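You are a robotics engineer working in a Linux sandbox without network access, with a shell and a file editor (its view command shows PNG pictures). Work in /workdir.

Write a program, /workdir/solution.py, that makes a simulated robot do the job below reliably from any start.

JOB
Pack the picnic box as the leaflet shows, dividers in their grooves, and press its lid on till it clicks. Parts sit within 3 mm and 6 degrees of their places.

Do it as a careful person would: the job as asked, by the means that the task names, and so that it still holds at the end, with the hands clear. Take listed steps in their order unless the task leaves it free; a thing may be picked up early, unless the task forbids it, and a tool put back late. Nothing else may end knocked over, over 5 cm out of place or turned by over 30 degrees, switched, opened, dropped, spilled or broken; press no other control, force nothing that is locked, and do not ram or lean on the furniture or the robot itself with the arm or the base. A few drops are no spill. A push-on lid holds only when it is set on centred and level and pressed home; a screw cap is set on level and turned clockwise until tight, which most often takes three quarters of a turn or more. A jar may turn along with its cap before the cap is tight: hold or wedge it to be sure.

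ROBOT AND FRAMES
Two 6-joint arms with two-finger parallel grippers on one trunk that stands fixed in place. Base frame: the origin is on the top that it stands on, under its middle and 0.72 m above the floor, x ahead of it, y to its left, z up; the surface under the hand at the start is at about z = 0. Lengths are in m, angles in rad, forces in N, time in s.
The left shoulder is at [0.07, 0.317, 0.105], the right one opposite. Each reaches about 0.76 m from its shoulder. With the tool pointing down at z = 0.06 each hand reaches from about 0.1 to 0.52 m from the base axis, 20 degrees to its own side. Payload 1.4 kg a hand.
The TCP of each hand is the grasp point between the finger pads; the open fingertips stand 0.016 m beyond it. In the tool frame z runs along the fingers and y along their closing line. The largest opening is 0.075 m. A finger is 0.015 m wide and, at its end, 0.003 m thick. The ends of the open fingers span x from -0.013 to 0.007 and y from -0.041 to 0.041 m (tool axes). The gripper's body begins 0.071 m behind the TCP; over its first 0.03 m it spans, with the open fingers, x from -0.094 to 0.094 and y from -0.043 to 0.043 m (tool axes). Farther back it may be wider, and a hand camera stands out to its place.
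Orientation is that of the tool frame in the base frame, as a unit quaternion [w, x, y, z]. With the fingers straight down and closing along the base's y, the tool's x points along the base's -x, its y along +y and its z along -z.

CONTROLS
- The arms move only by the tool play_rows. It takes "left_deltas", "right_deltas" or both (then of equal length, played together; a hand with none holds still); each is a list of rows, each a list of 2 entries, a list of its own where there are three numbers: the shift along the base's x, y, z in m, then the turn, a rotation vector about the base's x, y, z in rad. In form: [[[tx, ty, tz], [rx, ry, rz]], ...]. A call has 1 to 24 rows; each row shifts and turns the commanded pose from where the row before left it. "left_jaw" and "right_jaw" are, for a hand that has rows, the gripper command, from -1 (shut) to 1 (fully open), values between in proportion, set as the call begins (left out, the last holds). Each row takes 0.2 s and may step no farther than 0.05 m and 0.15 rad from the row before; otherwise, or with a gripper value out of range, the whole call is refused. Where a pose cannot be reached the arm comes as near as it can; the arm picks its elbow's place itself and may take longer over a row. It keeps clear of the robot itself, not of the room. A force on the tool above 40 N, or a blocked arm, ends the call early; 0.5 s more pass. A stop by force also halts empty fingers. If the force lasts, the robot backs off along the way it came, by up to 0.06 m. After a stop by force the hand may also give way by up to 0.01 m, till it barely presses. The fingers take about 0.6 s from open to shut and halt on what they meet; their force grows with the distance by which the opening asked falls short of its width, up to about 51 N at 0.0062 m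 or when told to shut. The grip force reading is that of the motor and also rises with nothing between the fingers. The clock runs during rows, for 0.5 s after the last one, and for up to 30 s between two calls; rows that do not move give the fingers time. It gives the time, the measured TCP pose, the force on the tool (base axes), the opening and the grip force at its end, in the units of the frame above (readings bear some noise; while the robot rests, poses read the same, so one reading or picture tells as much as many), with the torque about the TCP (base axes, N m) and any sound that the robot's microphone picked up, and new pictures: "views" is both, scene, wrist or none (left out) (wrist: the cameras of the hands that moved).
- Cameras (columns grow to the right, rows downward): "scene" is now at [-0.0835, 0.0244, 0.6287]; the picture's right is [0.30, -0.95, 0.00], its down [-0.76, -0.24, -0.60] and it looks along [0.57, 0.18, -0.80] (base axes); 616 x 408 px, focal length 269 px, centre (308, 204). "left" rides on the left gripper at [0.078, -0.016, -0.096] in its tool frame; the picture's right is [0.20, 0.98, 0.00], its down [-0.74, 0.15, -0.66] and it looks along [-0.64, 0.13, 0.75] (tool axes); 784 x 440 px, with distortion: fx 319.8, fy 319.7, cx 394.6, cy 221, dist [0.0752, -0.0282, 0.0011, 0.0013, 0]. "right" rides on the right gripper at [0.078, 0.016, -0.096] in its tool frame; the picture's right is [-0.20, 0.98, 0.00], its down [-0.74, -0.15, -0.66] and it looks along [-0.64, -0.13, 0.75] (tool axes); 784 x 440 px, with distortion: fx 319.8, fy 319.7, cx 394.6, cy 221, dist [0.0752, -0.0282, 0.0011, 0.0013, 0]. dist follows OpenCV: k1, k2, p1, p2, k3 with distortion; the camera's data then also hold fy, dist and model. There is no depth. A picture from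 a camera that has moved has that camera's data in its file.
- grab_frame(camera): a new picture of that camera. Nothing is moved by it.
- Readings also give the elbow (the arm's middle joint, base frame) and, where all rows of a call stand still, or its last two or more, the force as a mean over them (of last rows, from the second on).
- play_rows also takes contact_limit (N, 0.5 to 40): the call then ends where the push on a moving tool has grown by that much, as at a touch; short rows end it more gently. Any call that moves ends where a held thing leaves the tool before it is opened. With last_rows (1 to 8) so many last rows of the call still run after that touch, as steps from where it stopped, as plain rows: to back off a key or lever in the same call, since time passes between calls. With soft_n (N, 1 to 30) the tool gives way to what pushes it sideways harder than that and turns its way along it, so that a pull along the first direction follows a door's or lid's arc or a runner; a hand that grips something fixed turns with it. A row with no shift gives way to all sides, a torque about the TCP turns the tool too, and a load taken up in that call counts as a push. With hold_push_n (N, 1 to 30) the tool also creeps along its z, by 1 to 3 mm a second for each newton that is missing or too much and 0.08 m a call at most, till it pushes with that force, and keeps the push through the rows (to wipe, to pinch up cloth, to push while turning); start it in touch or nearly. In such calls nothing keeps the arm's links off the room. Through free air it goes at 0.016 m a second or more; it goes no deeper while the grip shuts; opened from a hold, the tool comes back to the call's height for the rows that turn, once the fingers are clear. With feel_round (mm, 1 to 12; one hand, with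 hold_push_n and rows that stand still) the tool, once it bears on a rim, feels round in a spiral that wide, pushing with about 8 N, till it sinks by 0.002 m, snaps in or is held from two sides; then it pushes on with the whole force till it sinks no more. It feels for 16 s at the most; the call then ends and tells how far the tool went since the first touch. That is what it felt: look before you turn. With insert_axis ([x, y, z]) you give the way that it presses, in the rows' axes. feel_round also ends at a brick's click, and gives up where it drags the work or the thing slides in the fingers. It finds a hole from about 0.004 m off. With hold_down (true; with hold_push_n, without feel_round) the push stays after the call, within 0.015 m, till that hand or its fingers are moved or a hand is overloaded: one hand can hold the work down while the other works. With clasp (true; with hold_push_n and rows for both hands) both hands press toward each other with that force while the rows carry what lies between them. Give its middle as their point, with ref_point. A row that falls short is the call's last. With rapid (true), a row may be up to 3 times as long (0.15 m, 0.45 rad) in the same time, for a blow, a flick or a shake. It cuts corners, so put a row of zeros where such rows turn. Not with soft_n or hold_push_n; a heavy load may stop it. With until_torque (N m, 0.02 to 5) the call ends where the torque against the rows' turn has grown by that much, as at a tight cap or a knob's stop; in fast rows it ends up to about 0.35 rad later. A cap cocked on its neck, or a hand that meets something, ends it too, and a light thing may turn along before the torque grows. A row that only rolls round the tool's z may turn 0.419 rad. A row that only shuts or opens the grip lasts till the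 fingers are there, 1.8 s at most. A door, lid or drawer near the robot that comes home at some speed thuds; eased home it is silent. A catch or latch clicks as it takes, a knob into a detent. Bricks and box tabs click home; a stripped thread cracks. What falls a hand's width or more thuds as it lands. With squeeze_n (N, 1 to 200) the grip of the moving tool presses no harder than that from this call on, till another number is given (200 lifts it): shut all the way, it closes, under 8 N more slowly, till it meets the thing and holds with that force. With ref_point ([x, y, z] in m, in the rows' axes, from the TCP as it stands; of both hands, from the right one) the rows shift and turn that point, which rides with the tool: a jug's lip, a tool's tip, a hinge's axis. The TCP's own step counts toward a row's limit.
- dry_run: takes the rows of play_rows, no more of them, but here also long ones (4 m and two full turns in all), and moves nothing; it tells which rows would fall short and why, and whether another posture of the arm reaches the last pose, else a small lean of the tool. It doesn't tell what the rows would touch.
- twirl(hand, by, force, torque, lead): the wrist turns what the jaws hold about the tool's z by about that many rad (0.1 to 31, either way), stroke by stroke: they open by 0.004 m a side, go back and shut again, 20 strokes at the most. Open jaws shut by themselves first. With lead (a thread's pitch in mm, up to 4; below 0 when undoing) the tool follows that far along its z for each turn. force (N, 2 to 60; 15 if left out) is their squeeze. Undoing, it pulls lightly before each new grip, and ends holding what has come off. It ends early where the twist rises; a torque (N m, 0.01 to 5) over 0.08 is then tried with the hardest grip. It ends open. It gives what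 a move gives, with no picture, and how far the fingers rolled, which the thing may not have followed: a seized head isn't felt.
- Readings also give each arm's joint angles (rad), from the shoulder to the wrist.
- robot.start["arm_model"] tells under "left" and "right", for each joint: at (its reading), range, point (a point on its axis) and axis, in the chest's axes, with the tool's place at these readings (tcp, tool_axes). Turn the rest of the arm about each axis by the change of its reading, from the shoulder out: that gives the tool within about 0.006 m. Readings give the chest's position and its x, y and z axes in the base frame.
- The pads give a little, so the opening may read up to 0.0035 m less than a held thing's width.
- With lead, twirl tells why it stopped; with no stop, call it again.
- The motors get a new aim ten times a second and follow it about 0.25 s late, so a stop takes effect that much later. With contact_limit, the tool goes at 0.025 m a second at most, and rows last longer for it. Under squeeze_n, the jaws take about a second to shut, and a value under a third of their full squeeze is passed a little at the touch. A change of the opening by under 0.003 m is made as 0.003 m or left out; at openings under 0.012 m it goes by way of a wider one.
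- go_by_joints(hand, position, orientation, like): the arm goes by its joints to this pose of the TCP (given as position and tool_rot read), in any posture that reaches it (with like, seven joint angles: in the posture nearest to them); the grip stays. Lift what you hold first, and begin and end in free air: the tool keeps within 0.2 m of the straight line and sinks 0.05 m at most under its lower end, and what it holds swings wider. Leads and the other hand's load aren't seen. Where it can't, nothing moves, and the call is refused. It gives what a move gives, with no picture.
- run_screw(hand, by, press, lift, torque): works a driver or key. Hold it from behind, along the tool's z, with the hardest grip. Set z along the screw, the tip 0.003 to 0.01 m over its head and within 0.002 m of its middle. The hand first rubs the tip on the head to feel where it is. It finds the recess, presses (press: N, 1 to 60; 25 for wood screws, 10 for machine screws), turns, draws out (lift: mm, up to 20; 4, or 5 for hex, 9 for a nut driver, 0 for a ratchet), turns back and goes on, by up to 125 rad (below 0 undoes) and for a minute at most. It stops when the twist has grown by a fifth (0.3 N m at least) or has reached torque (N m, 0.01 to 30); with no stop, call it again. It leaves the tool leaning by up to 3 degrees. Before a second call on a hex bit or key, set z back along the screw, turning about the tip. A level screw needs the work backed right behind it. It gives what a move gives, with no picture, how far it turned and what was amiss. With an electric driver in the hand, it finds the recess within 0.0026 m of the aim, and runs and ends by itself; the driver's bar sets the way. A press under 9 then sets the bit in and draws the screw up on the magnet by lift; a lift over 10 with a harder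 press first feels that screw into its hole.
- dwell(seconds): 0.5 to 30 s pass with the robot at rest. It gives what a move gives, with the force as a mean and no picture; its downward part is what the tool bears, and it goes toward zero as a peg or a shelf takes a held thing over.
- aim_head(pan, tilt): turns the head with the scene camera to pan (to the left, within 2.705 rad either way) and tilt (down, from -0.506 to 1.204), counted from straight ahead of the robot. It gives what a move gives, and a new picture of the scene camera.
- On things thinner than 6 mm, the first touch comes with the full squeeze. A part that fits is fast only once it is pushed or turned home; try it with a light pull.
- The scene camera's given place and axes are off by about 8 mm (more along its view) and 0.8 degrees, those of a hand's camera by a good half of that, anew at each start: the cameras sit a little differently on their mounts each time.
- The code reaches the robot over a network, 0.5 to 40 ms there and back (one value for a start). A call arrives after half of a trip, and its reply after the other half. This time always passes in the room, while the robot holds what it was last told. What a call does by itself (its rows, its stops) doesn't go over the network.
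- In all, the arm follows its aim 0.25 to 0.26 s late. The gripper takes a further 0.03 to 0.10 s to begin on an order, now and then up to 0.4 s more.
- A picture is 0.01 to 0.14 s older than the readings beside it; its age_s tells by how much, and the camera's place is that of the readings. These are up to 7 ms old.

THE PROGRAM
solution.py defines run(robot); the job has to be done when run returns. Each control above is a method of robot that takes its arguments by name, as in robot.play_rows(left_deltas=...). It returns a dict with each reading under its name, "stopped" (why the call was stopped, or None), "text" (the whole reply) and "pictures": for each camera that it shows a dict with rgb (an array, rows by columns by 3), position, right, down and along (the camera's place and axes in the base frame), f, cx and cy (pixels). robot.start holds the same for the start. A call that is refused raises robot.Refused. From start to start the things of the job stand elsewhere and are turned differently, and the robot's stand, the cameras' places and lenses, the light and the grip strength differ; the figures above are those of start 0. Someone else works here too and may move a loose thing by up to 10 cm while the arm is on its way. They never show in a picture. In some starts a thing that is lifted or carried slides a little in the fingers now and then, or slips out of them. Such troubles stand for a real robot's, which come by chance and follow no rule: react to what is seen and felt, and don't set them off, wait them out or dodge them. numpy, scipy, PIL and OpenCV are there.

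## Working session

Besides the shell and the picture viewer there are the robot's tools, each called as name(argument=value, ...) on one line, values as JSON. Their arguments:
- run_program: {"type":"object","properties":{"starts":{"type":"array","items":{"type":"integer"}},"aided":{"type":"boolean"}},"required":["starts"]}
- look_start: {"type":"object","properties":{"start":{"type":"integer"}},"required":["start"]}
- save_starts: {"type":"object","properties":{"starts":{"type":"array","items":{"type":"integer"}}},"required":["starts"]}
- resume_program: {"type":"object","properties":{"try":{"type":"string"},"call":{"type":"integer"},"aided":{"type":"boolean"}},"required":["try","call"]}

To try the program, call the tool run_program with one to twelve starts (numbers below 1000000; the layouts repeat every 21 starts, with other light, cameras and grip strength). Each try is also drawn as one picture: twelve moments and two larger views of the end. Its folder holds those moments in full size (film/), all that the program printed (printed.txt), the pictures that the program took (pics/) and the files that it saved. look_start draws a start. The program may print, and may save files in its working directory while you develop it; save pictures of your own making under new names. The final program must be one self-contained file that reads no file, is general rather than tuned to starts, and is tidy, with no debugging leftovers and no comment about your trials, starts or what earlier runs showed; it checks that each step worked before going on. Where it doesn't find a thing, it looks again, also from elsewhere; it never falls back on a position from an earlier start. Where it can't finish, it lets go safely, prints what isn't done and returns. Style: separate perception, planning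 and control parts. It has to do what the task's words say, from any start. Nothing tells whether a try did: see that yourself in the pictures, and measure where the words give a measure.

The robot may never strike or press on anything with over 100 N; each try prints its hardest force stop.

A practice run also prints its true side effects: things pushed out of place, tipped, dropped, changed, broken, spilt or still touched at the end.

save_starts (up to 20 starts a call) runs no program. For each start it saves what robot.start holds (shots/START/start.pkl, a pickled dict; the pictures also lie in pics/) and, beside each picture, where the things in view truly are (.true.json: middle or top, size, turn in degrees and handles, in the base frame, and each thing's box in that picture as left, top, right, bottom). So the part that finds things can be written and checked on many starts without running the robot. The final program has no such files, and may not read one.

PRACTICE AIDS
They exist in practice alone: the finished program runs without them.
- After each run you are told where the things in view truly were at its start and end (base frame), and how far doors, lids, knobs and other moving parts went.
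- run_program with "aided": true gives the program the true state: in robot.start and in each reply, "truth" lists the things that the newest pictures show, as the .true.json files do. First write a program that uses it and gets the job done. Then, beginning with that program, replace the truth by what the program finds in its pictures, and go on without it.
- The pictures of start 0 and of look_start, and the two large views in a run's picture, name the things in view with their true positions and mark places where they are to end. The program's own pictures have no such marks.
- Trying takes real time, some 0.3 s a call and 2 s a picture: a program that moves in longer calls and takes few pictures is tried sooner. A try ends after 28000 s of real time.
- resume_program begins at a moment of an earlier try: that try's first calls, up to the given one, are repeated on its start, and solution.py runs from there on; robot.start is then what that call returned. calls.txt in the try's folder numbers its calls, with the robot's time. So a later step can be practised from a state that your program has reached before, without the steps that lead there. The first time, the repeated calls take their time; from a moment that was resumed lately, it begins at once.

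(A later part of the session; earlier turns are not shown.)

run_program(starts=[0,2,4,9,16,19], aided=true)

```text
start 0: the program ran to its end; ended at 661 s after 503 calls; force stops 0; side effects: none; picture: runs/031_start0/film.png
truly, at the start (base frame, m): seaweed rice roll middle [0.581, 0.628, 0.021], turned -61.0 degrees; long divider middle [0.297, 0.021, 0.026], turned -135.0 degrees; short divider middle [0.269, 0.049, 0.026], turned -135.0 degrees; sauce bottle middle [0.186, 0.083, 0.026], turned 171.0 degrees; seaweed rice roll middle [0.475, 0.709, 0.015], turned 137.0 degrees; seaweed rice roll middle [0.559, 0.523, 0.021], turned -31.0 degrees; seaweed rice roll middle [0.259, 0.474, 0.015], turned 163.0 degrees; fluted cup middle [0.466, 0.401, 0.017], turned 26.0 degrees; rice cake middle [0.087, 0.117, 0.022], turned -107.0 degrees; fluted cup middle [0.293, 0.407, 0.011], turned -159.0 degrees; rice cake middle [0.226, 0.321, 0.016], turned -31.0 degrees; omelette slice middle [0.365, -0.004, 0.019], turned 5.0 degrees; omelette slice middle [0.155, -0.021, 0.01], turned -142.0 degrees; snap lid middle [0.728, 0.484, 0.031], turned -54.0 degrees; flags drawer middle [0.437, -0.414, 0.042], slid to 0.0 (shut 0.0, open 0.22); candles drawer middle [0.437, -0.414, -0.098], slid to 0.0 (shut 0.0, open 0.22)
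truly, at the end (base frame, m): seaweed rice roll middle [0.379, 0.158, 0.025], turned -26.0 degrees; long divider middle [0.406, 0.221, 0.027], turned -135.0 degrees; short divider middle [0.365, 0.241, 0.027], turned 135.0 degrees; sauce bottle middle [0.32, 0.197, 0.03], turned -81.0 degrees; seaweed rice roll middle [0.409, 0.19, 0.025], turned 56.0 degrees; seaweed rice roll middle [0.437, 0.219, 0.025], turned -90.0 degrees; seaweed rice roll middle [0.468, 0.25, 0.025], turned 84.0 degrees; fluted cup middle [0.419, 0.297, 0.021], turned 35.0 degrees; rice cake middle [0.422, 0.298, 0.029], turned -160.0 degrees; fluted cup middle [0.385, 0.262, 0.021], turned 131.0 degrees; rice cake middle [0.386, 0.262, 0.029], turned 170.0 degrees; omelette slice middle [0.337, 0.215, 0.025], turned 45.0 degrees; omelette slice middle [0.352, 0.228, 0.025], turned -135.0 degrees; snap lid middle [0.393, 0.235, 0.051], turned -135.0 degrees; picnic box middle [0.393, 0.235, 0.019], turned -135.0 degrees; picnic lunch kit board middle [0.438, 0.297, 0.009], turned -135.0 degrees
truly, parts that move: flags drawer slides from 0 (shut) to 220 (open) mm: 0 at the start, 0 to 0 on the way, 0 at the end; candles drawer slides from 0 (shut) to 220 (open) mm: 0 at the start, 0 to 0 on the way, 0 at the end
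The box is packed and its lid has clicked home.

start 2: the program ran to its end; ended at 637 s after 476 calls; force stops 0; side effects: none; picture: runs/031_start2/film.png
truly, at the start (base frame, m): seaweed rice roll middle [0.457, 0.667, 0.015], turned 99.0 degrees; long divider middle [0.297, 0.021, 0.026], turned -135.0 degrees; short divider middle [0.269, 0.049, 0.026], turned -135.0 degrees; sauce bottle middle [0.124, 0.015, 0.02], turned -61.0 degrees; seaweed rice roll middle [0.515, 0.715, 0.015], turned -158.0 degrees; seaweed rice roll middle [0.508, 0.548, 0.021], turned 129.0 degrees; seaweed rice roll middle [0.433, 0.453, 0.021], turned -159.0 degrees; fluted cup middle [0.313, 0.514, 0.011], turned -128.0 degrees; rice cake middle [0.152, 0.342, 0.016], turned -76.0 degrees; fluted cup middle [0.236, 0.396, 0.011], turned -152.0 degrees; rice cake middle [0.066, 0.087, 0.018], turned -122.0 degrees; omelette slice middle [0.331, -0.028, 0.02], turned 7.0 degrees; omelette slice middle [0.174, 0.091, 0.021], turned -33.0 degrees; snap lid middle [0.654, 0.463, 0.031], turned -135.0 degrees; flags drawer middle [0.437, -0.414, 0.042], slid to 0.0 (shut 0.0, open 0.22); candles drawer middle [0.437, -0.414, -0.098], slid to 0.0 (shut 0.0, open 0.22)
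truly, at the end (base frame, m): seaweed rice roll middle [0.409, 0.192, 0.025], turned 78.0 degrees; long divider middle [0.407, 0.223, 0.027], turned -135.0 degrees; short divider middle [0.365, 0.243, 0.027], turned 135.0 degrees; sauce bottle middle [0.32, 0.199, 0.03], turned 74.0 degrees; seaweed rice roll middle [0.38, 0.162, 0.025], turned 124.0 degrees; seaweed rice roll middle [0.439, 0.221, 0.025], turned -97.0 degrees; seaweed rice roll middle [0.468, 0.251, 0.025], turned 132.0 degrees; fluted cup middle [0.421, 0.299, 0.021], turned 145.0 degrees; rice cake middle [0.421, 0.299, 0.029], turned -77.0 degrees; fluted cup middle [0.384, 0.263, 0.021], turned -85.0 degrees; rice cake middle [0.386, 0.264, 0.029], turned -56.0 degrees; omelette slice middle [0.338, 0.216, 0.025], turned 45.0 degrees; omelette slice middle [0.352, 0.232, 0.025], turned -135.0 degrees; snap lid middle [0.394, 0.237, 0.051], turned -135.0 degrees; picnic box middle [0.394, 0.237, 0.019], turned -135.0 degrees; picnic lunch kit board middle [0.438, 0.297, 0.009], turned -135.0 degrees
truly, parts that move: flags drawer slides from 0 (shut) to 220 (open) mm: 0 at the start, 0 to 0 on the way, 0 at the end; candles drawer slides from 0 (shut) to 220 (open) mm: 0 at the start, 0 to 0 on the way, 0 at the end
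The box is packed and its lid has clicked home.

start 4: the program ran to its end; ended at 625 s after 512 calls; force stops 0; side effects: picnic cup1 is still touched; picture: runs/031_start4/film.png
truly, at the start (base frame, m): seaweed rice roll middle [0.471, 0.632, 0.015], turned 173.0 degrees; long divider middle [0.297, 0.021, 0.026], turned -135.0 degrees; short divider middle [0.269, 0.049, 0.026], turned -135.0 degrees; sauce bottle middle [0.145, -0.015, 0.01], turned 130.0 degrees; seaweed rice roll middle [0.612, 0.682, 0.021], turned 57.0 degrees; seaweed rice roll middle [0.541, 0.534, 0.021], turned -135.0 degrees; seaweed rice roll middle [0.266, 0.481, 0.015], turned -107.0 degrees; fluted cup middle [0.358, 0.423, 0.017], turned -167.0 degrees; rice cake middle [0.165, 0.349, 0.016], turned 100.0 degrees; fluted cup middle [0.243, 0.391, 0.011], turned 67.0 degrees; rice cake middle [0.103, 0.161, 0.022], turned 174.0 degrees; omelette slice middle [0.26, 0.168, 0.021], turned -27.0 degrees; omelette slice middle [0.328, -0.032, 0.02], turned -142.0 degrees; snap lid middle [0.704, 0.487, 0.031], turned 144.0 degrees; flags drawer middle [0.437, -0.414, 0.042], slid to 0.0 (shut 0.0, open 0.22); candles drawer middle [0.437, -0.414, -0.098], slid to 0.0 (shut 0.0, open 0.22)
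truly, at the end (base frame, m): seaweed rice roll middle [0.44, 0.222, 0.025], turned 161.0 degrees; long divider middle [0.408, 0.225, 0.027], turned -135.0 degrees; short divider middle [0.366, 0.244, 0.027], turned 135.0 degrees; sauce bottle middle [0.145, -0.015, 0.01], turned 130.0 degrees; seaweed rice roll middle [0.38, 0.165, 0.025], turned 147.0 degrees; seaweed rice roll middle [0.41, 0.193, 0.025], turned -6.0 degrees; seaweed rice roll middle [0.469, 0.253, 0.025], turned -144.0 degrees; fluted cup middle [0.274, 0.358, 0.124], turned -129.0 degrees; rice cake middle [0.268, 0.357, 0.13], turned -120.0 degrees; fluted cup middle [0.387, 0.266, 0.021], turned -17.0 degrees; rice cake middle [0.103, 0.161, 0.022], turned 174.0 degrees; omelette slice middle [0.26, 0.168, 0.021], turned -27.0 degrees; omelette slice middle [0.328, -0.033, 0.02], turned -142.0 degrees; snap lid middle [0.704, 0.487, 0.031], turned 144.0 degrees; picnic box middle [0.394, 0.239, 0.019], turned -135.0 degrees; picnic lunch kit board middle [0.438, 0.297, 0.009], turned -135.0 degrees
truly, parts that move: flags drawer slides from 0 (shut) to 220 (open) mm: 0 at the start, 0 to 0 on the way, 0 at the end; candles drawer slides from 0 (shut) to 220 (open) mm: 0 at the start, 0 to 0 on the way, 0 at the end
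Setback with the pink cake: the pink cake is not to be found
Setback with the pink cake: the pink cake is not to be found
Not done: pink cake, green cake, omelette, omelette, bottle, lid

start 9: the program ran to its end; ended at 1049 s after 764 calls; force stops 0; side effects: none; picture: runs/031_start9/film.png
truly, at the start (base frame, m): seaweed rice roll middle [0.617, 0.641, 0.021], turned 11.0 degrees; long divider middle [0.297, 0.021, 0.026], turned -135.0 degrees; short divider middle [0.269, 0.049, 0.026], turned -135.0 degrees; sauce bottle middle [0.31, -0.079, 0.01], turned -134.0 degrees; seaweed rice roll middle [0.559, 0.578, 0.021], turned 59.0 degrees; seaweed rice roll middle [0.247, 0.399, 0.015], turned -179.0 degrees; seaweed rice roll middle [0.429, 0.617, 0.015], turned -178.0 degrees; fluted cup middle [0.377, 0.473, 0.014], turned -139.0 degrees; rice cake middle [0.074, 0.055, 0.014], turned -38.0 degrees; fluted cup middle [0.205, 0.33, 0.011], turned -27.0 degrees; rice cake middle [0.245, 0.239, 0.022], turned -75.0 degrees; omelette slice middle [0.161, 0.088, 0.021], turned -157.0 degrees; omelette slice middle [0.367, -0.012, 0.018], turned -126.0 degrees; snap lid middle [0.709, 0.464, 0.031], turned 49.0 degrees; flags drawer middle [0.437, -0.414, 0.042], slid to 0.0 (shut 0.0, open 0.22); candles drawer middle [0.437, -0.414, -0.098], slid to 0.0 (shut 0.0, open 0.22)
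truly, at the end (base frame, m): seaweed rice roll middle [0.379, 0.162, 0.025], turned 85.0 degrees; long divider middle [0.406, 0.224, 0.027], turned -135.0 degrees; short divider middle [0.365, 0.244, 0.027], turned 134.0 degrees; sauce bottle middle [0.32, 0.2, 0.03], turned 110.0 degrees; seaweed rice roll middle [0.407, 0.191, 0.025], turned 9.0 degrees; seaweed rice roll middle [0.468, 0.252, 0.025], turned 143.0 degrees; seaweed rice roll middle [0.439, 0.222, 0.025], turned -58.0 degrees; fluted cup middle [0.422, 0.301, 0.021], turned 148.0 degrees; rice cake middle [0.422, 0.3, 0.029], turned 166.0 degrees; fluted cup middle [0.386, 0.266, 0.021], turned -43.0 degrees; rice cake middle [0.385, 0.266, 0.029], turned -119.0 degrees; omelette slice middle [0.354, 0.233, 0.025], turned 44.0 degrees; omelette slice middle [0.337, 0.217, 0.025], turned 46.0 degrees; snap lid middle [0.393, 0.238, 0.051], turned 45.0 degrees; picnic box middle [0.393, 0.238, 0.019], turned -135.0 degrees; picnic lunch kit board middle [0.438, 0.297, 0.009], turned -135.0 degrees
truly, parts that move: flags drawer slides from 0 (shut) to 220 (open) mm: 0 at the start, 0 to 0 on the way, 0 at the end; candles drawer slides from 0 (shut) to 220 (open) mm: 0 at the start, 0 to 0 on the way, 0 at the end
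Setback with the pink cake: no grip reaches it
The box is packed and its lid has clicked home.

start 16: the program ran to its end; ended at 664 s after 496 calls; force stops 0; side effects: none; picture: runs/031_start16/film.png
truly, at the start (base frame, m): seaweed rice roll middle [0.479, 0.656, 0.015], turned -109.0 degrees; long divider middle [0.297, 0.021, 0.026], turned -135.0 degrees; short divider middle [0.269, 0.049, 0.026], turned -135.0 degrees; sauce bottle middle [0.175, 0.038, 0.026], turned 83.0 degrees; seaweed rice roll middle [0.646, 0.651, 0.021], turned -86.0 degrees; seaweed rice roll middle [0.541, 0.534, 0.021], turned -135.0 degrees; seaweed rice roll middle [0.457, 0.458, 0.021], turned -137.0 degrees; fluted cup middle [0.262, 0.496, 0.011], turned 84.0 degrees; rice cake middle [0.136, 0.075, 0.022], turned -172.0 degrees; fluted cup middle [0.198, 0.337, 0.011], turned 29.0 degrees; rice cake middle [0.158, 0.191, 0.022], turned 119.0 degrees; omelette slice middle [0.357, -0.035, 0.01], turned -59.0 degrees; omelette slice middle [0.24, 0.082, 0.021], turned -28.0 degrees; snap lid middle [0.684, 0.477, 0.031], turned 135.0 degrees; flags drawer middle [0.437, -0.414, 0.042], slid to 0.0 (shut 0.0, open 0.22); cupcake middle [0.532, -0.409, 0.192]
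truly, at the end (base frame, m): seaweed rice roll middle [0.409, 0.192, 0.025], turned 2.0 degrees; long divider middle [0.406, 0.223, 0.027], turned -135.0 degrees; short divider middle [0.364, 0.243, 0.027], turned 135.0 degrees; sauce bottle middle [0.319, 0.199, 0.03], turned -169.0 degrees; seaweed rice roll middle [0.378, 0.164, 0.025], turned -170.0 degrees; seaweed rice roll middle [0.437, 0.221, 0.025], turned -8.0 degrees; seaweed rice roll middle [0.467, 0.252, 0.025], turned 146.0 degrees; fluted cup middle [0.421, 0.3, 0.021], turned -14.0 degrees; rice cake middle [0.42, 0.301, 0.029], turned -60.0 degrees; fluted cup middle [0.384, 0.264, 0.021], turned 7.0 degrees; rice cake middle [0.386, 0.264, 0.029], turned -141.0 degrees; omelette slice middle [0.336, 0.216, 0.025], turned 45.0 degrees; omelette slice middle [0.353, 0.231, 0.025], turned 45.0 degrees; snap lid middle [0.393, 0.237, 0.051], turned 45.0 degrees; picnic box middle [0.393, 0.237, 0.019], turned -135.0 degrees; picnic lunch kit board middle [0.438, 0.297, 0.009], turned -135.0 degrees
truly, parts that move: flags drawer slides from 0 (shut) to 220 (open) mm: 0 at the start, 0 to 0 on the way, 0 at the end
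Setback with the omelette: stopped in row 13 (right hand): the held thing left the tool; the commanded pose is now the measured one
The box is packed and its lid has clicked home.

start 19: the program ran to its end; ended at 770 s after 586 calls; force stops 0; side effects: none; picture: runs/031_start19/film.png
truly, at the start (base frame, m): seaweed rice roll middle [0.656, 0.658, 0.019], turned 125.0 degrees; long divider middle [0.297, 0.021, 0.026], turned -135.0 degrees; short divider middle [0.269, 0.049, 0.026], turned -135.0 degrees; sauce bottle middle [0.177, 0.042, 0.026], turned -38.0 degrees; seaweed rice roll middle [0.452, 0.65, 0.015], turned -83.0 degrees; seaweed rice roll middle [0.526, 0.544, 0.021], turned 51.0 degrees; seaweed rice roll middle [0.315, 0.432, 0.015], turned 137.0 degrees; fluted cup middle [0.236, 0.512, 0.011], turned 53.0 degrees; rice cake middle [0.242, 0.385, 0.016], turned -122.0 degrees; fluted cup middle [0.137, 0.248, 0.011], turned 60.0 degrees; rice cake middle [0.161, 0.346, 0.016], turned 174.0 degrees; omelette slice middle [0.338, -0.008, 0.021], turned 112.0 degrees; omelette slice middle [0.262, 0.132, 0.021], turned 22.0 degrees; snap lid middle [0.741, 0.49, 0.03], turned 142.0 degrees; flags drawer middle [0.437, -0.414, 0.042], slid to 0.0 (shut 0.0, open 0.22); candles drawer middle [0.437, -0.414, -0.098], slid to 0.0 (shut 0.0, open 0.22)
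truly, at the end (base frame, m): seaweed rice roll middle [0.378, 0.161, 0.025], turned -69.0 degrees; long divider middle [0.405, 0.222, 0.027], turned 45.0 degrees; short divider middle [0.363, 0.242, 0.027], turned 135.0 degrees; sauce bottle middle [0.318, 0.198, 0.03], turned 67.0 degrees; seaweed rice roll middle [0.407, 0.19, 0.025], turned -159.0 degrees; seaweed rice roll middle [0.436, 0.22, 0.025], turned 4.0 degrees; seaweed rice roll middle [0.467, 0.249, 0.025], turned 78.0 degrees; fluted cup middle [0.42, 0.298, 0.021], turned 14.0 degrees; rice cake middle [0.42, 0.3, 0.029], turned 113.0 degrees; fluted cup middle [0.383, 0.263, 0.021], turned 4.0 degrees; rice cake middle [0.384, 0.262, 0.029], turned 60.0 degrees; omelette slice middle [0.335, 0.214, 0.025], turned -134.0 degrees; omelette slice middle [0.351, 0.23, 0.025], turned 45.0 degrees; snap lid middle [0.741, 0.49, 0.03], turned 142.0 degrees; teal class t-shirt middle [0.804, 0.729, 0.032], its own corners (two of the hem, then the upper outer ends) [[0.745, 0.782, 0.001], [0.802, 0.737, 0.001], [0.769, 0.625, 0.001], [0.82, 0.822, 0.001]], the middle of its top edge [0.848, 0.654, 0.005], 21% lying open; picnic lunch kit board middle [0.438, 0.297, 0.009], turned -135.0 degrees
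truly, parts that move: flags drawer slides from 0 (shut) to 220 (open) mm: 0 at the start, 0 to 0 on the way, 0 at the end; candles drawer slides from 0 (shut) to 220 (open) mm: 0 at the start, 0 to 0 on the way, 0 at the end
Setback with the roll: no grip reaches it
Setback with the roll: no grip reaches it
Setback with the roll: no grip reaches it
Setback with the lid: no grip reaches it
Setback with the lid: no grip reaches it
Setback with the lid: no grip reaches it
Setback with the lid: no grip reaches it
Setback with the lid: no grip reaches it
Setback with the lid: no grip reaches it
ABORT
```

```bash
cd /workdir && python3 fin.py 31; python3 lg.py 31.4 | tail -50
```

```text
0 LD(0.7 0.1) SD(-0.4 0.5) ro(-0.6 -1.1) ro(1.2 -1.1) ro(-0.5 -0.4) ro(1.3 1.0) cu(1.8 -0.5) cu(-0.4 0.3) ca(-1.1 1.0 z14) ca(-1.1 1.0 z14) om(1.6 1.0) om(-0.5 -0.5) bo(-1.0 0.3)
16 LD(0.7 0.1) SD(0.3 -0.2) ro(0.1 -1.8) ro(1.2 -1.1) ro(-0.5 -0.4) ro(-0.8 -2.5) cu(-0.3 0.3) cu(0.3 -0.5) ca(-0.3 -1.2 z14) ca(-1.1 1.0 z14) om(0.2 1.0) om(1.0 -0.5) bo(-0.3 -0.5)
19 LD(0.7 0.1) SD(0.3 -0.2) ro(0.8 0.3) ro(1.2 -1.1) ro(0.9 -0.4) ro(-0.1 -0.4) cu(0.4 1.0) cu(0.3 -0.5) ca(-1.1 -0.5 z14) ca(0.3 1.0 z14) om(0.9 0.3) om(1.7 0.3) bo(-0.3 -0.5)
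2 LD(0.7 0.1) SD(0.3 -0.2) ro(0.8 -1.1) ro(0.5 -0.4) ro(0.2 -1.1) ro(-0.1 -0.4) cu(1.1 0.3) cu(1.7 -0.5) ca(1.1 0.3 z14) ca(-0.4 0.3 z14) om(0.9 -1.2) om(0.2 0.3) bo(-0.3 -0.5)
4 LD(0.0 0.8) SD(0.3 1.2) ro(0.1 -0.4) ro(0.5 1.0) ro(0.2 0.3) ro(-0.8 -1.1) cu(-1.1 1.0 t1) cu(-1.1 1.0) ca(-1.8 -1.2 t1 z14)
9 LD(0.7 0.1) SD(-0.4 0.5) ro(0.1 -0.4) ro(-0.2 0.3) ro(2.3 -0.4) ro(0.6 0.3) cu(-1.1 1.0) cu(-1.8 0.3) ca(-0.3 1.7 z14) ca(-1.1 -0.5 z14) om(-1.2 1.0) om(0.2 0.3) bo(-1.0 0.3)
## 4 | 0 box  | 6 LD l0° h0. =0.46 | 52 SD l0° h-0.8 =0.19 | 101 roll l10° =0.21 | 124 roll l15° =0.27 | 153 roll l15° =0.13 | 180 roll l47°> =aside | 205 roll l0° =0.22 | 234 BC l1° =0.36 | 254 RC l4° =0.53 | 276 PC l35°> =aside | 295 PC l1° =16.88[-5.5 -11.5 13.5 68.3 116.4 -110.3] | 326 PC !the PC is not to be found+
```

```bash
cd /workdir && cat src/d_scene.py
```

```text
# ======================================================================================
# Perception: one joint belief about the arms, the cameras and the things
# ======================================================================================

class Belief:
    """A Gaussian over all the small errors; each user owns a slot of it."""

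    def __init__(self):
        self.mean, self.cov = np.zeros(0), np.zeros((0, 0))

    def claim(self, sigma):
        slot = slice(len(self.mean), len(self.mean) + len(sigma))
        self.mean, self.cov = np.pad(self.mean, (0, len(sigma))), np.pad(self.cov, (0, len(sigma)))
        self.reset(slot, np.diag(sigma ** 2))
        return slot

    def reset(self, slot, covariance):
        self.fade(slot, np.zeros(len(covariance)), covariance)

    def fade(self, slot, keep, covariance):
        self.mean[slot] *= keep
        self.cov[slot] *= keep[:, None]
        self.cov[:, slot] *= keep
        self.cov[slot, slot] += covariance

    def update(self, slopes, information, pull):
        """Take in evidence about slopes @ errors."""
        cross = self.cov @ slopes.T
        gain = cross @ np.linalg.inv(np.eye(len(pull)) + information @ slopes @ cross)
        self.mean += gain @ pull
        self.cov -= gain @ information @ cross.T
        self.cov = (self.cov + self.cov.T) / 2


class Node:
    """Something with an uncertain pose on its parent; without a parent it is on the table."""

    def __init__(self, belief, parent=None, base=None, sigma=np.zeros(6)):
        self.belief, self.parent, self.base = belief, parent, base
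        self.slot = belief.claim(sigma)

    @property
    def local(self):
        return self.base @ twisted(self.belief.mean[self.slot])

    @property
    def pose(self):
        return self.parent.pose @ self.local if self.parent else self.local

    def slopes(self):
        """The twist of this node, about the base frame's origin, per error."""
        slopes = self.parent.slopes() if self.parent else np.zeros((6, len(self.belief.mean)))
        slopes[:, self.slot] += adjoint(self.pose)
        return slopes


class Thing(Node):
    """A part or an obstacle. It is known once found, and sure once seen from close by."""

    def __init__(self, belief, kind):
        super().__init__(belief)
        self.kind, self.solids = kind, kind.solids
        self.sure, self.seen, self.missed = False, -1, -1
        self.packed = False     # checked in its place, and left alone since
        self.reversal = 0.0     # the evidence that its top is where its foot is believed to be

    @property
    def known(self):
        return self.base is not None

    @property
    def lost(self):
        return not self.known or self.missed > self.seen

    @property
    def toppled(self):
        return abs(self.pose[2, 2]) < 0.5

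    @property
    def middle(self):
        return (self.pose @ shift(*self.kind.middle))[:3, 3]

    def put(self, pose, sigma, parent=None):
        """Start afresh at a pose, with deviations about the middle in the parent's axes."""
        self.parent, self.base = parent, inverse(parent.pose) @ pose if parent else pose
        self.belief.reset(self.slot, doubt(self.kind, self.base, sigma))
        self.solids = self.kind.solids

    def squash(self, factor):
        """Note that the fingers which hold it press it thinner by a factor."""
        axis = self.local[1, :3]
        warp = frame(np.eye(3) + (factor - 1) * np.outer(axis, axis), self.kind.middle)
        self.solids = [solid.warped(warp @ shift(*-self.kind.middle)) for solid in self.kind.solids]

    def reconsider(self):
        """Swap a toppled thing's top and foot if the evidence says so, and tell whether it did."""
        swap = self.reversal > 0 and self.toppled
        if swap:
            self.put(self.pose @ self.kind.flip, spread(0.7, 2), self.parent)
            self.reversal *= -1
        return swap

    def loosen(self, sigma):
        self.belief.fade(self.slot, np.ones(6), doubt(self.kind, self.base, sigma))


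def doubt(kind, pose, sigma):
    change = adjoint(frame(pose[:3, :3].T, kind.middle))
    return change @ np.diag(sigma ** 2) @ change.T


class Hand:
    """Where a tool truly is: its reading, bent by joint offsets, sag, play and the arm's footing."""

    PLAY = np.full(6, 0.2 * DEG)
    MASSES = np.array([1.2, 1.0, 0.4, 1.2])     # upper arm, forearm, wrist, gripper
    SHARES = np.array([[0, .5, .5, 0, 0, 0], [0, 0, .5, .5, 0, 0], [0, 0, 0, 1, 0, 0], [0, 0, 0, 0, 0, 1]])
    BORNE = np.arange(6)[:, None] <= np.array([1, 2, 3, 5])

    def __init__(self, belief, name, start):
        self.belief, self.name, self.parent = belief, name, None
        self.linkage = Linkage(start["arm_model"][name])
        self.footing = belief.claim(spread(7, 0.8))
        self.offsets = belief.claim(np.full(6, 1.5 * DEG))
        self.softness = belief.claim(np.array([0, 3, 4, 10, 10, 10]) * 1e-3)
        self.play = belief.claim(self.PLAY)
        self.joints = self.width = self.held = self.girth = None
        self.read(start)
        mount = inverse(self.reading) @ camera_pose(start["pictures"][name])
        self.camera = Node(belief, self, mount, spread(3.3, 0.4))

    def read(self, reply):
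        w, *xyz = reply[self.name + "_tool_rot"]
        self.reading = frame(Rotation.from_quat([*xyz, w]).as_matrix(), reply[self.name + "_position"])
        self.force, self.grip = np.array(reply[self.name + "_wrist_force"]), reply[self.name + "_gripper_force"]
        joints, width = self.linkage.joints(self.reading), reply[self.name + "_grip_width"]
        if self.joints is not None:
            moved = (abs(joints - self.joints) - 0.0005).clip(0)
            keep = np.exp(-moved / 0.08)
            self.belief.fade(self.play, keep, np.diag(self.PLAY ** 2 * (1 - keep ** 2 + 0.3 * moved.any())))
        if self.width is None or abs(width - self.width) > 0.25 * MM:
            self.width, self.solids = width, finger_solids(width)
        self.joints = joints
        self.axes, self.loads = self._mechanics(joints)
        self._cache = None, None

    def _mechanics(self, joints):
        """The joints' unit twists and the torque that gravity puts on each."""
        links = self.linkage.links(joints)
        points = np.stack([link[..., :3, 3] for link in links], -2)
        axes = np.stack([link[..., :3, axis] for link, axis in zip(links, Linkage.AXES)], -2)
        weights = self.SHARES @ points
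        weights[..., 3, :] -= 0.07 * axes[..., 5, :]
        levers = weights[..., None, :, :] - points[..., None, :]
        torques = 9.8 * (levers[..., 0] * axes[..., 1:2] - levers[..., 1] * axes[..., 0:1])
        return np.concatenate([np.cross(points, axes), axes], -1), (torques * self.BORNE) @ self.MASSES

    def truth(self, reading):
        """The true tool pose at a reading, or at a stack of them."""
        mean, joints = self.belief.mean, self.linkage.joints(reading)
        bent = joints + mean[self.offsets] + mean[self.play] + mean[self.softness] * self._mechanics(joints)[1]
        base = shift(*self.linkage.base)
        footing = base @ twisted(mean[self.footing]) @ inverse(base)
        return footing @ self.linkage.tool(bent) @ inverse(self.linkage.tool(joints)) @ reading

    def reading_for(self, pose, rounds=3):
        """The reading at which the tool is truly at a pose."""
        reading = pose
        for _ in range(rounds):
            reading = reading @ inverse(self.truth(reading)) @ pose
        return reading

    @property
    def pose(self):
        key = self.belief.mean.tobytes()
        if self._cache[0] != key:
            self._cache = key, self.truth(self.reading)
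        return self._cache[1]

    def slopes(self):
        slopes = np.zeros((6, len(self.belief.mean)))
        slopes[:, self.footing] = adjoint(shift(*self.linkage.base))
        slopes[:, self.offsets] = slopes[:, self.play] = self.axes.T
        slopes[:, self.softness] = self.axes.T * self.loads
        return slopes


def camera_pose(data):
    axes = np.array([data["right"], data["down"], data["along"]], float).T
    return frame(Rotation.from_matrix(axes).as_matrix(), data["position"])


def heading(pose):
    return np.arctan2(pose[1, 0], pose[0, 0])


def resting(kind, pose, point):
    """The pose moved so that the thing rests on the level of a point, with its middle above that point."""
    points = carry(pose, kind.points)
    middle = carry(pose, kind.middle[None])[0]
    return shift(point[0] - middle[0], point[1] - middle[1], point[2] - points[:, 2].min()) @ pose


def in_sight(kind):
    """How far the hand's camera is trusted with each way of shifting in the fingers; it sees a divider edge on."""
    return np.array([0.2, 1, 0.5, 1, 0.05, 1]) if kind in DIVIDERS else np.ones(6)


def pinched(kind, held, planned):
    """A thing's pose in the tool's frame once the pads have centred it and turned it flat against them."""
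    axis = held[:3, :3] @ planned[1, :3]
    if kind.is_round:
        axis = np.array([0, 1, 0]) - held[:3, 2] * held[1, 2]
    swing = np.cross(axis / norm(axis), (0, 1, 0))
    held = shift(*BITE) @ twisted(np.r_[0, 0, 0, swing]) @ shift(*-BITE) @ held
    return shift(y=-carry(held, kind.middle[None])[0, 1]) @ held


class Scene:
    """Finds and follows everything on the table in the pictures it is given."""

    def __init__(self, start):
        self.belief = belief = Belief()
        self.hands = {name: Hand(belief, name, start) for name in HANDS}
        self.cameras = {name: hand.camera for name, hand in self.hands.items()}
        self.cameras["scene"] = Node(belief, sigma=spread(np.array([8, 8, 14]), 0.9))
        self.gains = dict.fromkeys(self.cameras, np.array([0.95, 1.0, 1.12]))
        self.mat, self.box, self.leaflet, self.rack, self.cloth, self.lid = (
            Thing(belief, kind) for kind in (MAT, BOX, LEAFLET, RACK, CLOTH, LID))
        self.parts = [Thing(belief, kind) for kind, *_ in PLAN]
        self.things = [self.mat, self.box, *self.parts, self.lid, self.leaflet, self.rack, self.cloth]
        self.count, self.focus = 0, None
        self.hints = {}         # by kind, the points where the scene camera has seen its paint
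        self.unsearched = np.ones(len(AROUND_MAT))      # the odds that a missing thing has been overlooked there
        self.phantoms = []      # (kind, point) that a close look did not bear out

    def read(self, reply):
        for hand in self.hands.values():
            hand.read(reply)

    def take(self, hand, thing, planned, width, pose=None):
        """Note that a hand has closed on a thing of some width, about as planned (thing in the tool's frame)."""
        held = pinched(thing.kind, inverse(hand.pose) @ (thing.pose if pose is None else pose), planned)
        turns = np.array([2, 3, 2]) if thing.kind.small else np.array([0.7, 0.7, 0.4])
        thing.put(hand.pose @ held, spread(np.array([1.2, 0.3, 0.7]), turns) * in_sight(thing.kind), hand)
        hand.held, hand.girth = thing, width

    def seat(self, hand, level):
        """Note that what a hand holds has been pushed flat against the floor of the box."""
        thing = hand.held
        there = inverse(self.box.pose) @ thing.pose
        pose = self.box.pose @ resting(thing.kind, turn(2, heading(there)), (*carry(there, thing.kind.middle[None])[0, :2], level))
        self.take(hand, thing, inverse(hand.pose) @ pose, hand.girth, pose)

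    def leave(self, hand, parent, level):
        """Note that a hand has let go of what it held, on a level in the box or on the table."""
        thing, hand.held = hand.held, None
        pose, sigma = thing.pose, spread(2, 4)
        if abs(pose[2, 2]) > 0.9:
            upright = turn(2, heading(pose)) @ turn(0, np.pi * (pose[2, 2] < 0))
            pose = resting(thing.kind, upright, (*thing.middle[:2], level))
            sigma = spread(np.array([1.5, 1.5, 0.4]), np.array([1.2, 1.2, 3]) * (1 if thing.kind.small else 0.4))
        thing.put(pose, sigma, parent)
        if parent:
            self.jostle()

    def lose(self, thing):
        """Note that a thing is no longer where it was believed to be."""
        if isinstance(thing.parent, Hand):
            thing.parent.held = None
            thing.put(resting(thing.kind, thing.pose, thing.middle * (1, 1, 0)), spread(20, 20))
        if thing.sure:
            self.unsearched = 1 + 9.0 * (norm(carry(self.mat.pose, AROUND_MAT) - thing.middle) < 0.13)
        thing.sure, thing.seen, thing.missed = False, -1, self.count

    def refute(self, thing):
        """Note that what was taken for a thing from afar is something else."""
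        self.phantoms.append((thing.kind, thing.middle))
        self.lose(thing)
        if thing is not self.box:
            thing.parent = thing.base = None

    def shows(self, thing):
        """Whether the last picture showed a thing where it is now believed to be."""
        return thing.seen == self.count

    def jostle(self):
        """Allow for the box, and for what is in it, having been touched."""
        self.box.loosen(spread(np.array([0.6, 0.6, 0]), np.array([0, 0, 0.3])))
        for thing in self.parts:
            if thing.parent is self.box and thing.kind.small:
                thing.loosen(spread(np.array([0.4, 0.4, 0.1]), np.array([0.3, 0.3, 1])))

    def observe(self, name, data):
        """Update the belief with one picture."""
        self.count += 1
        for hand, thing in ((hand, hand.held) for hand in self.hands.values() if hand.held):
            thing.loosen(spread(np.array([0.2, 0.05, 0.2]), np.array([0.1, 0.5, 0.1])) * in_sight(thing.kind))
            if not thing.kind.squeeze:
                thing.squash(np.clip((hand.width + 0.4 * MM) / hand.girth, 0.6, 1))
        self.picture, self.camera = Picture(data, self.gains[name]), self.cameras[name]
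        self.close = name != "scene"
        self.fits = []  #DEV
        if not self.close:
            self.camera.base = camera_pose(data)
            if not self.mat.known:
                self._find_mat()
        if not self.mat.known or (self.close and not self.leaflet.known):
            return
        if self._balance(name):
            self.picture = Picture(data, self.gains[name])
        self._calibrate()
        self._regain()
        for thing in (self.mat, self.box, *self.parts, self.lid):
            if thing.known and (thing.sure or (not thing.lost and (not self.close or thing in (self.mat, self.box)))):
                self._follow(thing)
        if not self.close and not self.leaflet.known:
            self._find_surroundings()
        sought = [t for t in (self.box, self.lid, *self.parts)
                  if (t.lost or (self.close and not t.sure)) and not isinstance(t.parent, Hand)]
        for kind in dict.fromkeys(t.kind for t in sought):
            self._search([t for t in sought if t.kind is kind])
        if not self.rack.sure:
            self._find_rack()
        for thing in self.parts:
            if self.close and self.shows(thing) and thing.toppled and not isinstance(thing.parent, Hand):
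< truncated lines 327-432 >
... [pose @ shift(k * slack[0]) for k in (-2, -1, 1, 2)]
        if thing.kind.mark.blends and slack.any():
            starts += [pose @ shift(x * MM, y * MM) for x, y in ((0, 0), (2, 0), (-2, 0), (0, 2), (0, -2))]
        if thing is self.box and self.close:    # its rims have several edges side by side
            starts += [pose @ shift(x * MM, y * MM) for x, y in ((0, 0), (3, 0), (-3, 0), (0, 3), (0, -3))]
        best = None
        for match in filter(None, (fit(self.picture, thing.solids, pose, covariance, others, s) for s in starts)):
            if best is None or match.support > best.support + 0.015:
                best = match
            if best.support > 0.965:
                break
        return best

    def _slacks(self, thing):
        """The ways in which a thing may have strayed unnoticed, each with the support below which it is tried."""
        if thing is self.box:
            return [(spread(np.array([k, k, 0.3]), np.array([0.3, 0.3, 1.5 + k / 4])), 0.88) for k in (3, 22)]
        if isinstance(thing.parent, Hand):
            return [(spread(np.array([k / 2, 0.3, k]), np.array([0.5, 6, 0.5])) * in_sight(thing.kind), 0.8) for k in (3, 7)]
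        flat, at_stake = np.array([1, 1, 0.05, 0.03, 0.03, 1]), thing is self.focus
        if thing.parent is self.box and thing.kind.small:
            return [(flat * spread(3, 6), 0.7), (spread(4, 10), 0.5 * at_stake)]
        if thing is self.mat or (thing.kind in DIVIDERS and thing.parent is self.box):
            return [(spread(3, 6), 0.7 * at_stake)]
        level, bound = flat if thing.kind in DIVIDERS else 1, 0.75 if thing.kind.small else 0.88
        return [(level * spread(3, 6), bound), (level * spread(9, 14), bound * at_stake)]

    def _follow(self, thing):
        kind = thing.kind
        distance = norm(thing.middle - self.camera.pose[:3, 3])
        if (thing.packed and kind.small) or (thing.sure and not self.close) or (self.close and distance > 0.26 + 2 * kind.radius):
            return
        others, strayed = self._others(thing), np.zeros(6)
        match = self._track(thing, others)
        steady = thing.parent is not None and kind is not LID
        for slack, bound in self._slacks(thing):
            if match and match.support < bound and match.count > 24 and self.close:
                wider, gain = self._track(thing, others, slack), (1.5 if steady else 1.1) / np.sqrt(match.count)
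                if wider and wider.support > max(0.65, match.support + gain) and wider.count > 0.7 * match.count:
                    match, strayed = wider, slack
                    self.fits.append(("WIDE", None))  #DEV
        self.fits.append((kind.name, match))  #DEV
        if match and match.support > (0.35 if kind is MAT and not self.close else 0.45 if isinstance(thing.parent, Hand) else 0.55):
            thing.loosen(strayed + spread(0.08, 0.2) * kind.small)
            pose, slopes, _ = self._relation(thing)
            self._accept(match, slopes, pose, kind.middle, kind.radius)
            thing.seen, thing.sure = self.count, thing.sure or self.close
        elif match and match.count > (45 if steady else 30) and match.support < 0.3 and not thing.packed:
            thing.missed = self.count

    def _weigh_ends(self, thing):
        """What the picture says for a toppled thing being the other way round."""
        kind, pose = thing.kind, self._relation(thing)[0]
        if kind is OMELETTE:
            return swirl_score(self.picture, pose @ kind.flip) - swirl_score(self.picture, pose)
        loose, others = doubt(kind, np.eye(4), spread(1.5, 8)), self._others(thing)
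        believed, turned = (fit(self.picture, kind.solids, way, loose, others) for way in (pose, pose @ kind.flip))
        slope = np.clip(thing.pose[2, 2], -0.15, 0.15) * (kind in CAKES)    # a cake's narrower top lies lower
        return slope + (turned.snugness - believed.snugness if believed and turned else 0)

    # ---- finding things ---------------------------------------------------------------

    def _find_mat(self):
        """The mat is the cool rectangle on the warm table that bears the box; its y axis points ahead."""
        cell, (_, saturation, value) = 0.005, self.picture.hsv
        span = np.arange(-200, 201) * cell
        grid = np.stack(np.meshgrid(span, span, [MAT.height]), -1)[:, :, 0]
        pixels = self.picture.pixels(carry(inverse(self.camera.pose), grid))
        coolness = probe((1 - saturation / 0.35).clip(0, 1) * (value > 0.25), pixels) * self.picture.shows(pixels)
        yellow = probe(self.picture.paint("yellow"), pixels) * self.picture.shows(pixels)
        length, width = np.round(2 * MAT.half / cell).astype(int)
        best = 0.25, None
        for yaw in range(-180, 0, 3):
            spin = cv2.getRotationMatrix2D((200, 200), yaw, 1)
            plan, box = (cv2.warpAffine(image.astype("f4"), spin, image.shape) for image in (coolness, yellow))
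            band, ends = cv2.blur(plan, (length, 5)), cv2.blur(plan, (5, width))
            sides = np.maximum(*(np.roll(band, k * (width // 2 + 3), 0) for k in (-1, 1)))
            ends = np.maximum(*(np.roll(ends, k * (length // 2 + 3), 1) for k in (-1, 1)))
            borne = cv2.dilate(cv2.blur(box, (30, 22)), np.ones((width // 3, length // 2)))
            score = (cv2.blur(plan, (length, width)) - 0.7 * sides - 0.3 * ends) * (borne / 0.6).clip(0, 1)
            row, column = np.unravel_index(score.argmax(), score.shape)
            if score.max() > best[0]:
                best = score.max(), turn(2, yaw * DEG) @ shift(span[column], span[row])
        print(best[0]) if PRINT else 0  #DEV
        if best[1] is not None:
            self.mat.put(best[1], spread(np.array([20, 20, 0.1]), np.array([0.01, 0.01, 3])))

    def on_mat(self, point):
        """How far a point lies inside the mat's edge, seen from above."""
        return (MAT.half - abs(carry(inverse(self.mat.pose), np.atleast_2d(point))[:, :2])).min(1)

    def level(self, point):
        return MAT.height * np.clip(0.5 + self.on_mat(point)[0] / 0.03, 0, 1)

    def in_box(self, point):
        return self.box.known and (abs(carry(inverse(self.box.pose), point[None])[0, :2]) < BOX.half).all()

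    def _rest(self, kind, lean, yaw, point):
        """The pose, and the doubt about it, of a thing at rest with its middle over a point."""
        inside, boxed = self.on_mat(point)[0], kind is not BOX and self.in_box(point)
        astride = abs(inside) < (kind.radius + 10 * MM if kind.small else 25 * MM)
        level = RACK_FLOOR if kind in DIVIDERS and not boxed else self.level(point)
        level += boxed * (BOX.height - 4 * MM if kind is LID else FLOOR)
        pose = resting(kind, turn(2, yaw) @ turn(1, lean * DEG), (point[0], point[1], level))
        tilt = 12 if lean or boxed or (astride and kind.small) else 3 if astride or kind.small else 0.3
        return pose, spread(np.array([10, 10, 10 if boxed else 3 if astride else 0.5]), np.array([tilt, tilt, 12]))

    def _candidates(self, kind, wanted):
        """Points over which lies a patch of a kind's topmost paint that nothing else accounts for."""
        mark, size = kind.mark, np.sort(kind.mark.high - kind.mark.low)
        view = inverse(self.camera.pose)
        screen = [(LEAFLET.solids[0], view @ self.leaflet.pose)]
        if not self.close and kind is ROLL:     # the arms are black and white too
            screen += self._limbs()
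        owners = [(solid, view @ other.pose) for other in self.things
                  if not other.lost and other not in wanted and any(s.paint == mark.paint for s in other.solids)
                  and not (kind is LID and self.close and self.in_box(other.middle))
                  for solid in other.solids if solid.paint != "clear"]
        mask = self.picture.paint(mark.paint) > 0.5
        for points, area in self._blobs(mask, mark.centre[2] + 4 * MM, 40 if self.close else 3):
            point, seen = points.mean(0), carry(view, points)
            u, v, _ = carry(inverse(self.mat.pose), point[None])[0]
            if (0.08 < area / (size[1] * size[2]) < 3 and abs(u) < 0.6 and -0.4 < v < 0.3
                    and 0.06 < min(norm(point - hand.linkage.base) for hand in self.hands.values()) < 0.85
                    and norm(point[:2]) > 65 * MM
                    and not (self.cloth.known and norm((point - self.cloth.middle)[:2]) < 0.055)
                    and (not self.close or norm(seen.mean(0)) < 0.3 + kind.radius)
                    and hidden(seen, screen, 3 * MM).mean() < 0.5 and hidden(2 * seen, owners, 2 * MM).mean() < 0.6):
                yield point

    def _recognise(self, kind, point, others):
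        """Try a kind over a point in each of its ways of resting; gives the best (merit, pose, sigma, match)."""
        view, eye = inverse(self.camera.pose), self.camera.pose[:3, 3]
        reach = np.clip(kind.radius * self.picture.focal[0] / norm(carry(view, point[None])[0]) / 2, 3, 30)
        trials, found = [], []
        for lean in (0, *kind.topples):
            step = 15 if not kind.small else 30 if self.close else 45
            yaws = range(-90, 90, step) if not kind.is_round else range(0, 360, step) if lean else [0]
            for yaw in yaws:
                pose, sigma = self._rest(kind, lean, heading(self.mat.pose) + yaw * DEG, point)
                mark = carry(pose, kind.mark.centre[None])[0]
                pose[:3, 3] += eye + (point - eye) * (mark[2] - eye[2]) / (point[2] - eye[2]) - mark
                slid, score = slide_onto(self.picture, kind.solids, view @ pose, others, reach)
                trials.append((score + 0.1 * (lean == 0), pose, sigma, slid))
        for score, pose, sigma, slid in sorted(trials, key=lambda trial: -trial[0])[:4 if self.close else 2]:
            if kind in DIVIDERS and self.close and abs(slid[:3, 1] @ slid[:3, 3]) < 0.25 * norm(slid[:3, 3]):
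                break   # seen end on, its ends are too easily mistaken
            slopes = adjoint(inverse(pose)) @ self.camera.slopes()
            covariance = doubt(kind, pose, sigma) + slopes @ self.belief.cov @ slopes.T
            match = fit(self.picture, kind.solids, view @ pose, covariance, others, slid) if score > 0.15 else None
            if match and match.count > 20 and match.contrast > 0.3:
                found.append((match.support + match.contrast + 0.05 * (pose[2, 2] > 0.9), pose, sigma, match))
        return max(found, key=lambda entry: entry[0], default=(0,))

    def _worth_a_try(self, point, wanted):
        """A patch is examined if it lies where a wanted thing should be, or could be in the hand's way."""
        if not self.close and any(kind is wanted[0].kind and norm((p - point)[:2]) < 0.03 for kind, p in self.phantoms):
            return False
        if any(t.known and norm((t.middle - point)[:2]) < 25 * MM + t.kind.radius / 3 for t in wanted):
            return True
        lost = [t for t in wanted if t.lost]
        if self.box in lost:
            return True
        if self.focus in lost:
            return self.close or self.focus.parent is self.box or not self.in_box(point)
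        handy = not self.close or norm((self.camera.parent.pose[:3, 3] - point)[:2]) < 0.12
        return bool(lost) and handy and not self.in_box(point)

    def _search(self, wanted):
        """Look for things of one kind that are unknown, gone from their place or not yet seen from close by."""
        kind, others = wanted[0].kind, self._others(*wanted)
        points = [point for point in self._candidates(kind, wanted) if self._worth_a_try(point, wanted)]
        if kind.mark.blends and self.close and self.focus in wanted and self.focus.parent is self.box:
            points += [self.focus.middle + (x, y, 0) for x, y in itertools.product((0, -0.02, 0.02), repeat=2)]
        found = [self._recognise(kind, point, others) for point in points]
        if not self.close:
            self.hints.setdefault(kind, []).extend(points)
        taken = [t.middle for t in self.parts if t.kind is kind and not t.lost and t not in wanted]
        for merit, pose, sigma, match in sorted((f for f in found if f[0] > 1.0), key=lambda entry: -entry[0]):
            middle = (self.camera.pose @ match.pose @ shift(*kind.middle))[:3, 3]
            there = [t for t in wanted if t.known and norm(t.middle - middle) < 15 * MM + kind.radius]
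            lost = [t for t in wanted if t.lost]
            thing = min(there or lost, key=lambda t: norm(t.middle - middle) if t.known else 0.12, default=None)
            if thing and all(norm(middle - other) > min(kind.half) for other in taken):
                self.fits.append((kind.name + " found %.2f" % merit, match))  #DEV
                thing.put(pose, sigma, self.box if kind is not BOX and self.in_box(middle) else None)
                self._accept(match, self._relation(thing)[1], inverse(self.camera.pose) @ pose, kind.middle, kind.radius)
                thing.seen, thing.missed, thing.reversal = self.count, -1, 0.0
                thing.sure = self.close and (thing is self.focus and match.support > 0.92 if kind in DIVIDERS else match.support > 0.75)
                wanted.remove(thing)
                taken.append(middle)

    def _note_searched(self):
        points = carry(inverse(self.camera.pose) @ self.mat.pose, AROUND_MAT)
        shown = self.picture.shows(self.picture.pixels(points), 25) & (points[:, 2] > 0)
        shown &= ~hidden(points, self._others() + ([] if self.close else self._limbs()), 10 * MM)
        self.unsearched[shown] *= np.where(norm(points[shown]) < 0.28, 0.1, 1) if self.close else 0.65

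    def _find_surroundings(self):
        """The leaflet leans behind the mat, and a cloth may lie near it."""
        behind, sigma = self.mat.pose @ shift(y=0.18) @ turn(0, -30 * DEG), spread(np.array([15, 15, 1]), 1)
        match = fit(self.picture, LEAFLET.solids, inverse(self.camera.pose) @ behind, doubt(LEAFLET, behind, sigma), [])
        self.fits.append(("leaflet", match))  #DEV
        self.leaflet.put(self.camera.pose @ match.pose if match and match.support > 0.5 else behind, sigma, self.mat)
        patches = [(area, points.mean(0)) for points, area in self._blobs(self.picture.paint("teal") > 0.5, 0.025, 60)
                   if self.on_mat(points.mean(0))[0] > -0.3]
        if patches:
            self.cloth.put(shift(*max(patches, key=lambda patch: patch[0])[1][:2]), spread(5, 1), self.mat)

    def _find_rack(self):
        """The rack lies under the two dividers while they stand side by side."""
        long, short = self.parts[:2]
        if long.known and short.known and not (long.parent or short.parent) and norm(long.middle - short.middle) < 0.06:
            x, y, _ = (long.middle + short.middle) / 2
            self.rack.put(shift(x, y, MAT.height) @ turn(2, heading(long.pose)), spread(1, 1), self.mat)
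            self.rack.sure = long.sure and short.sure
```

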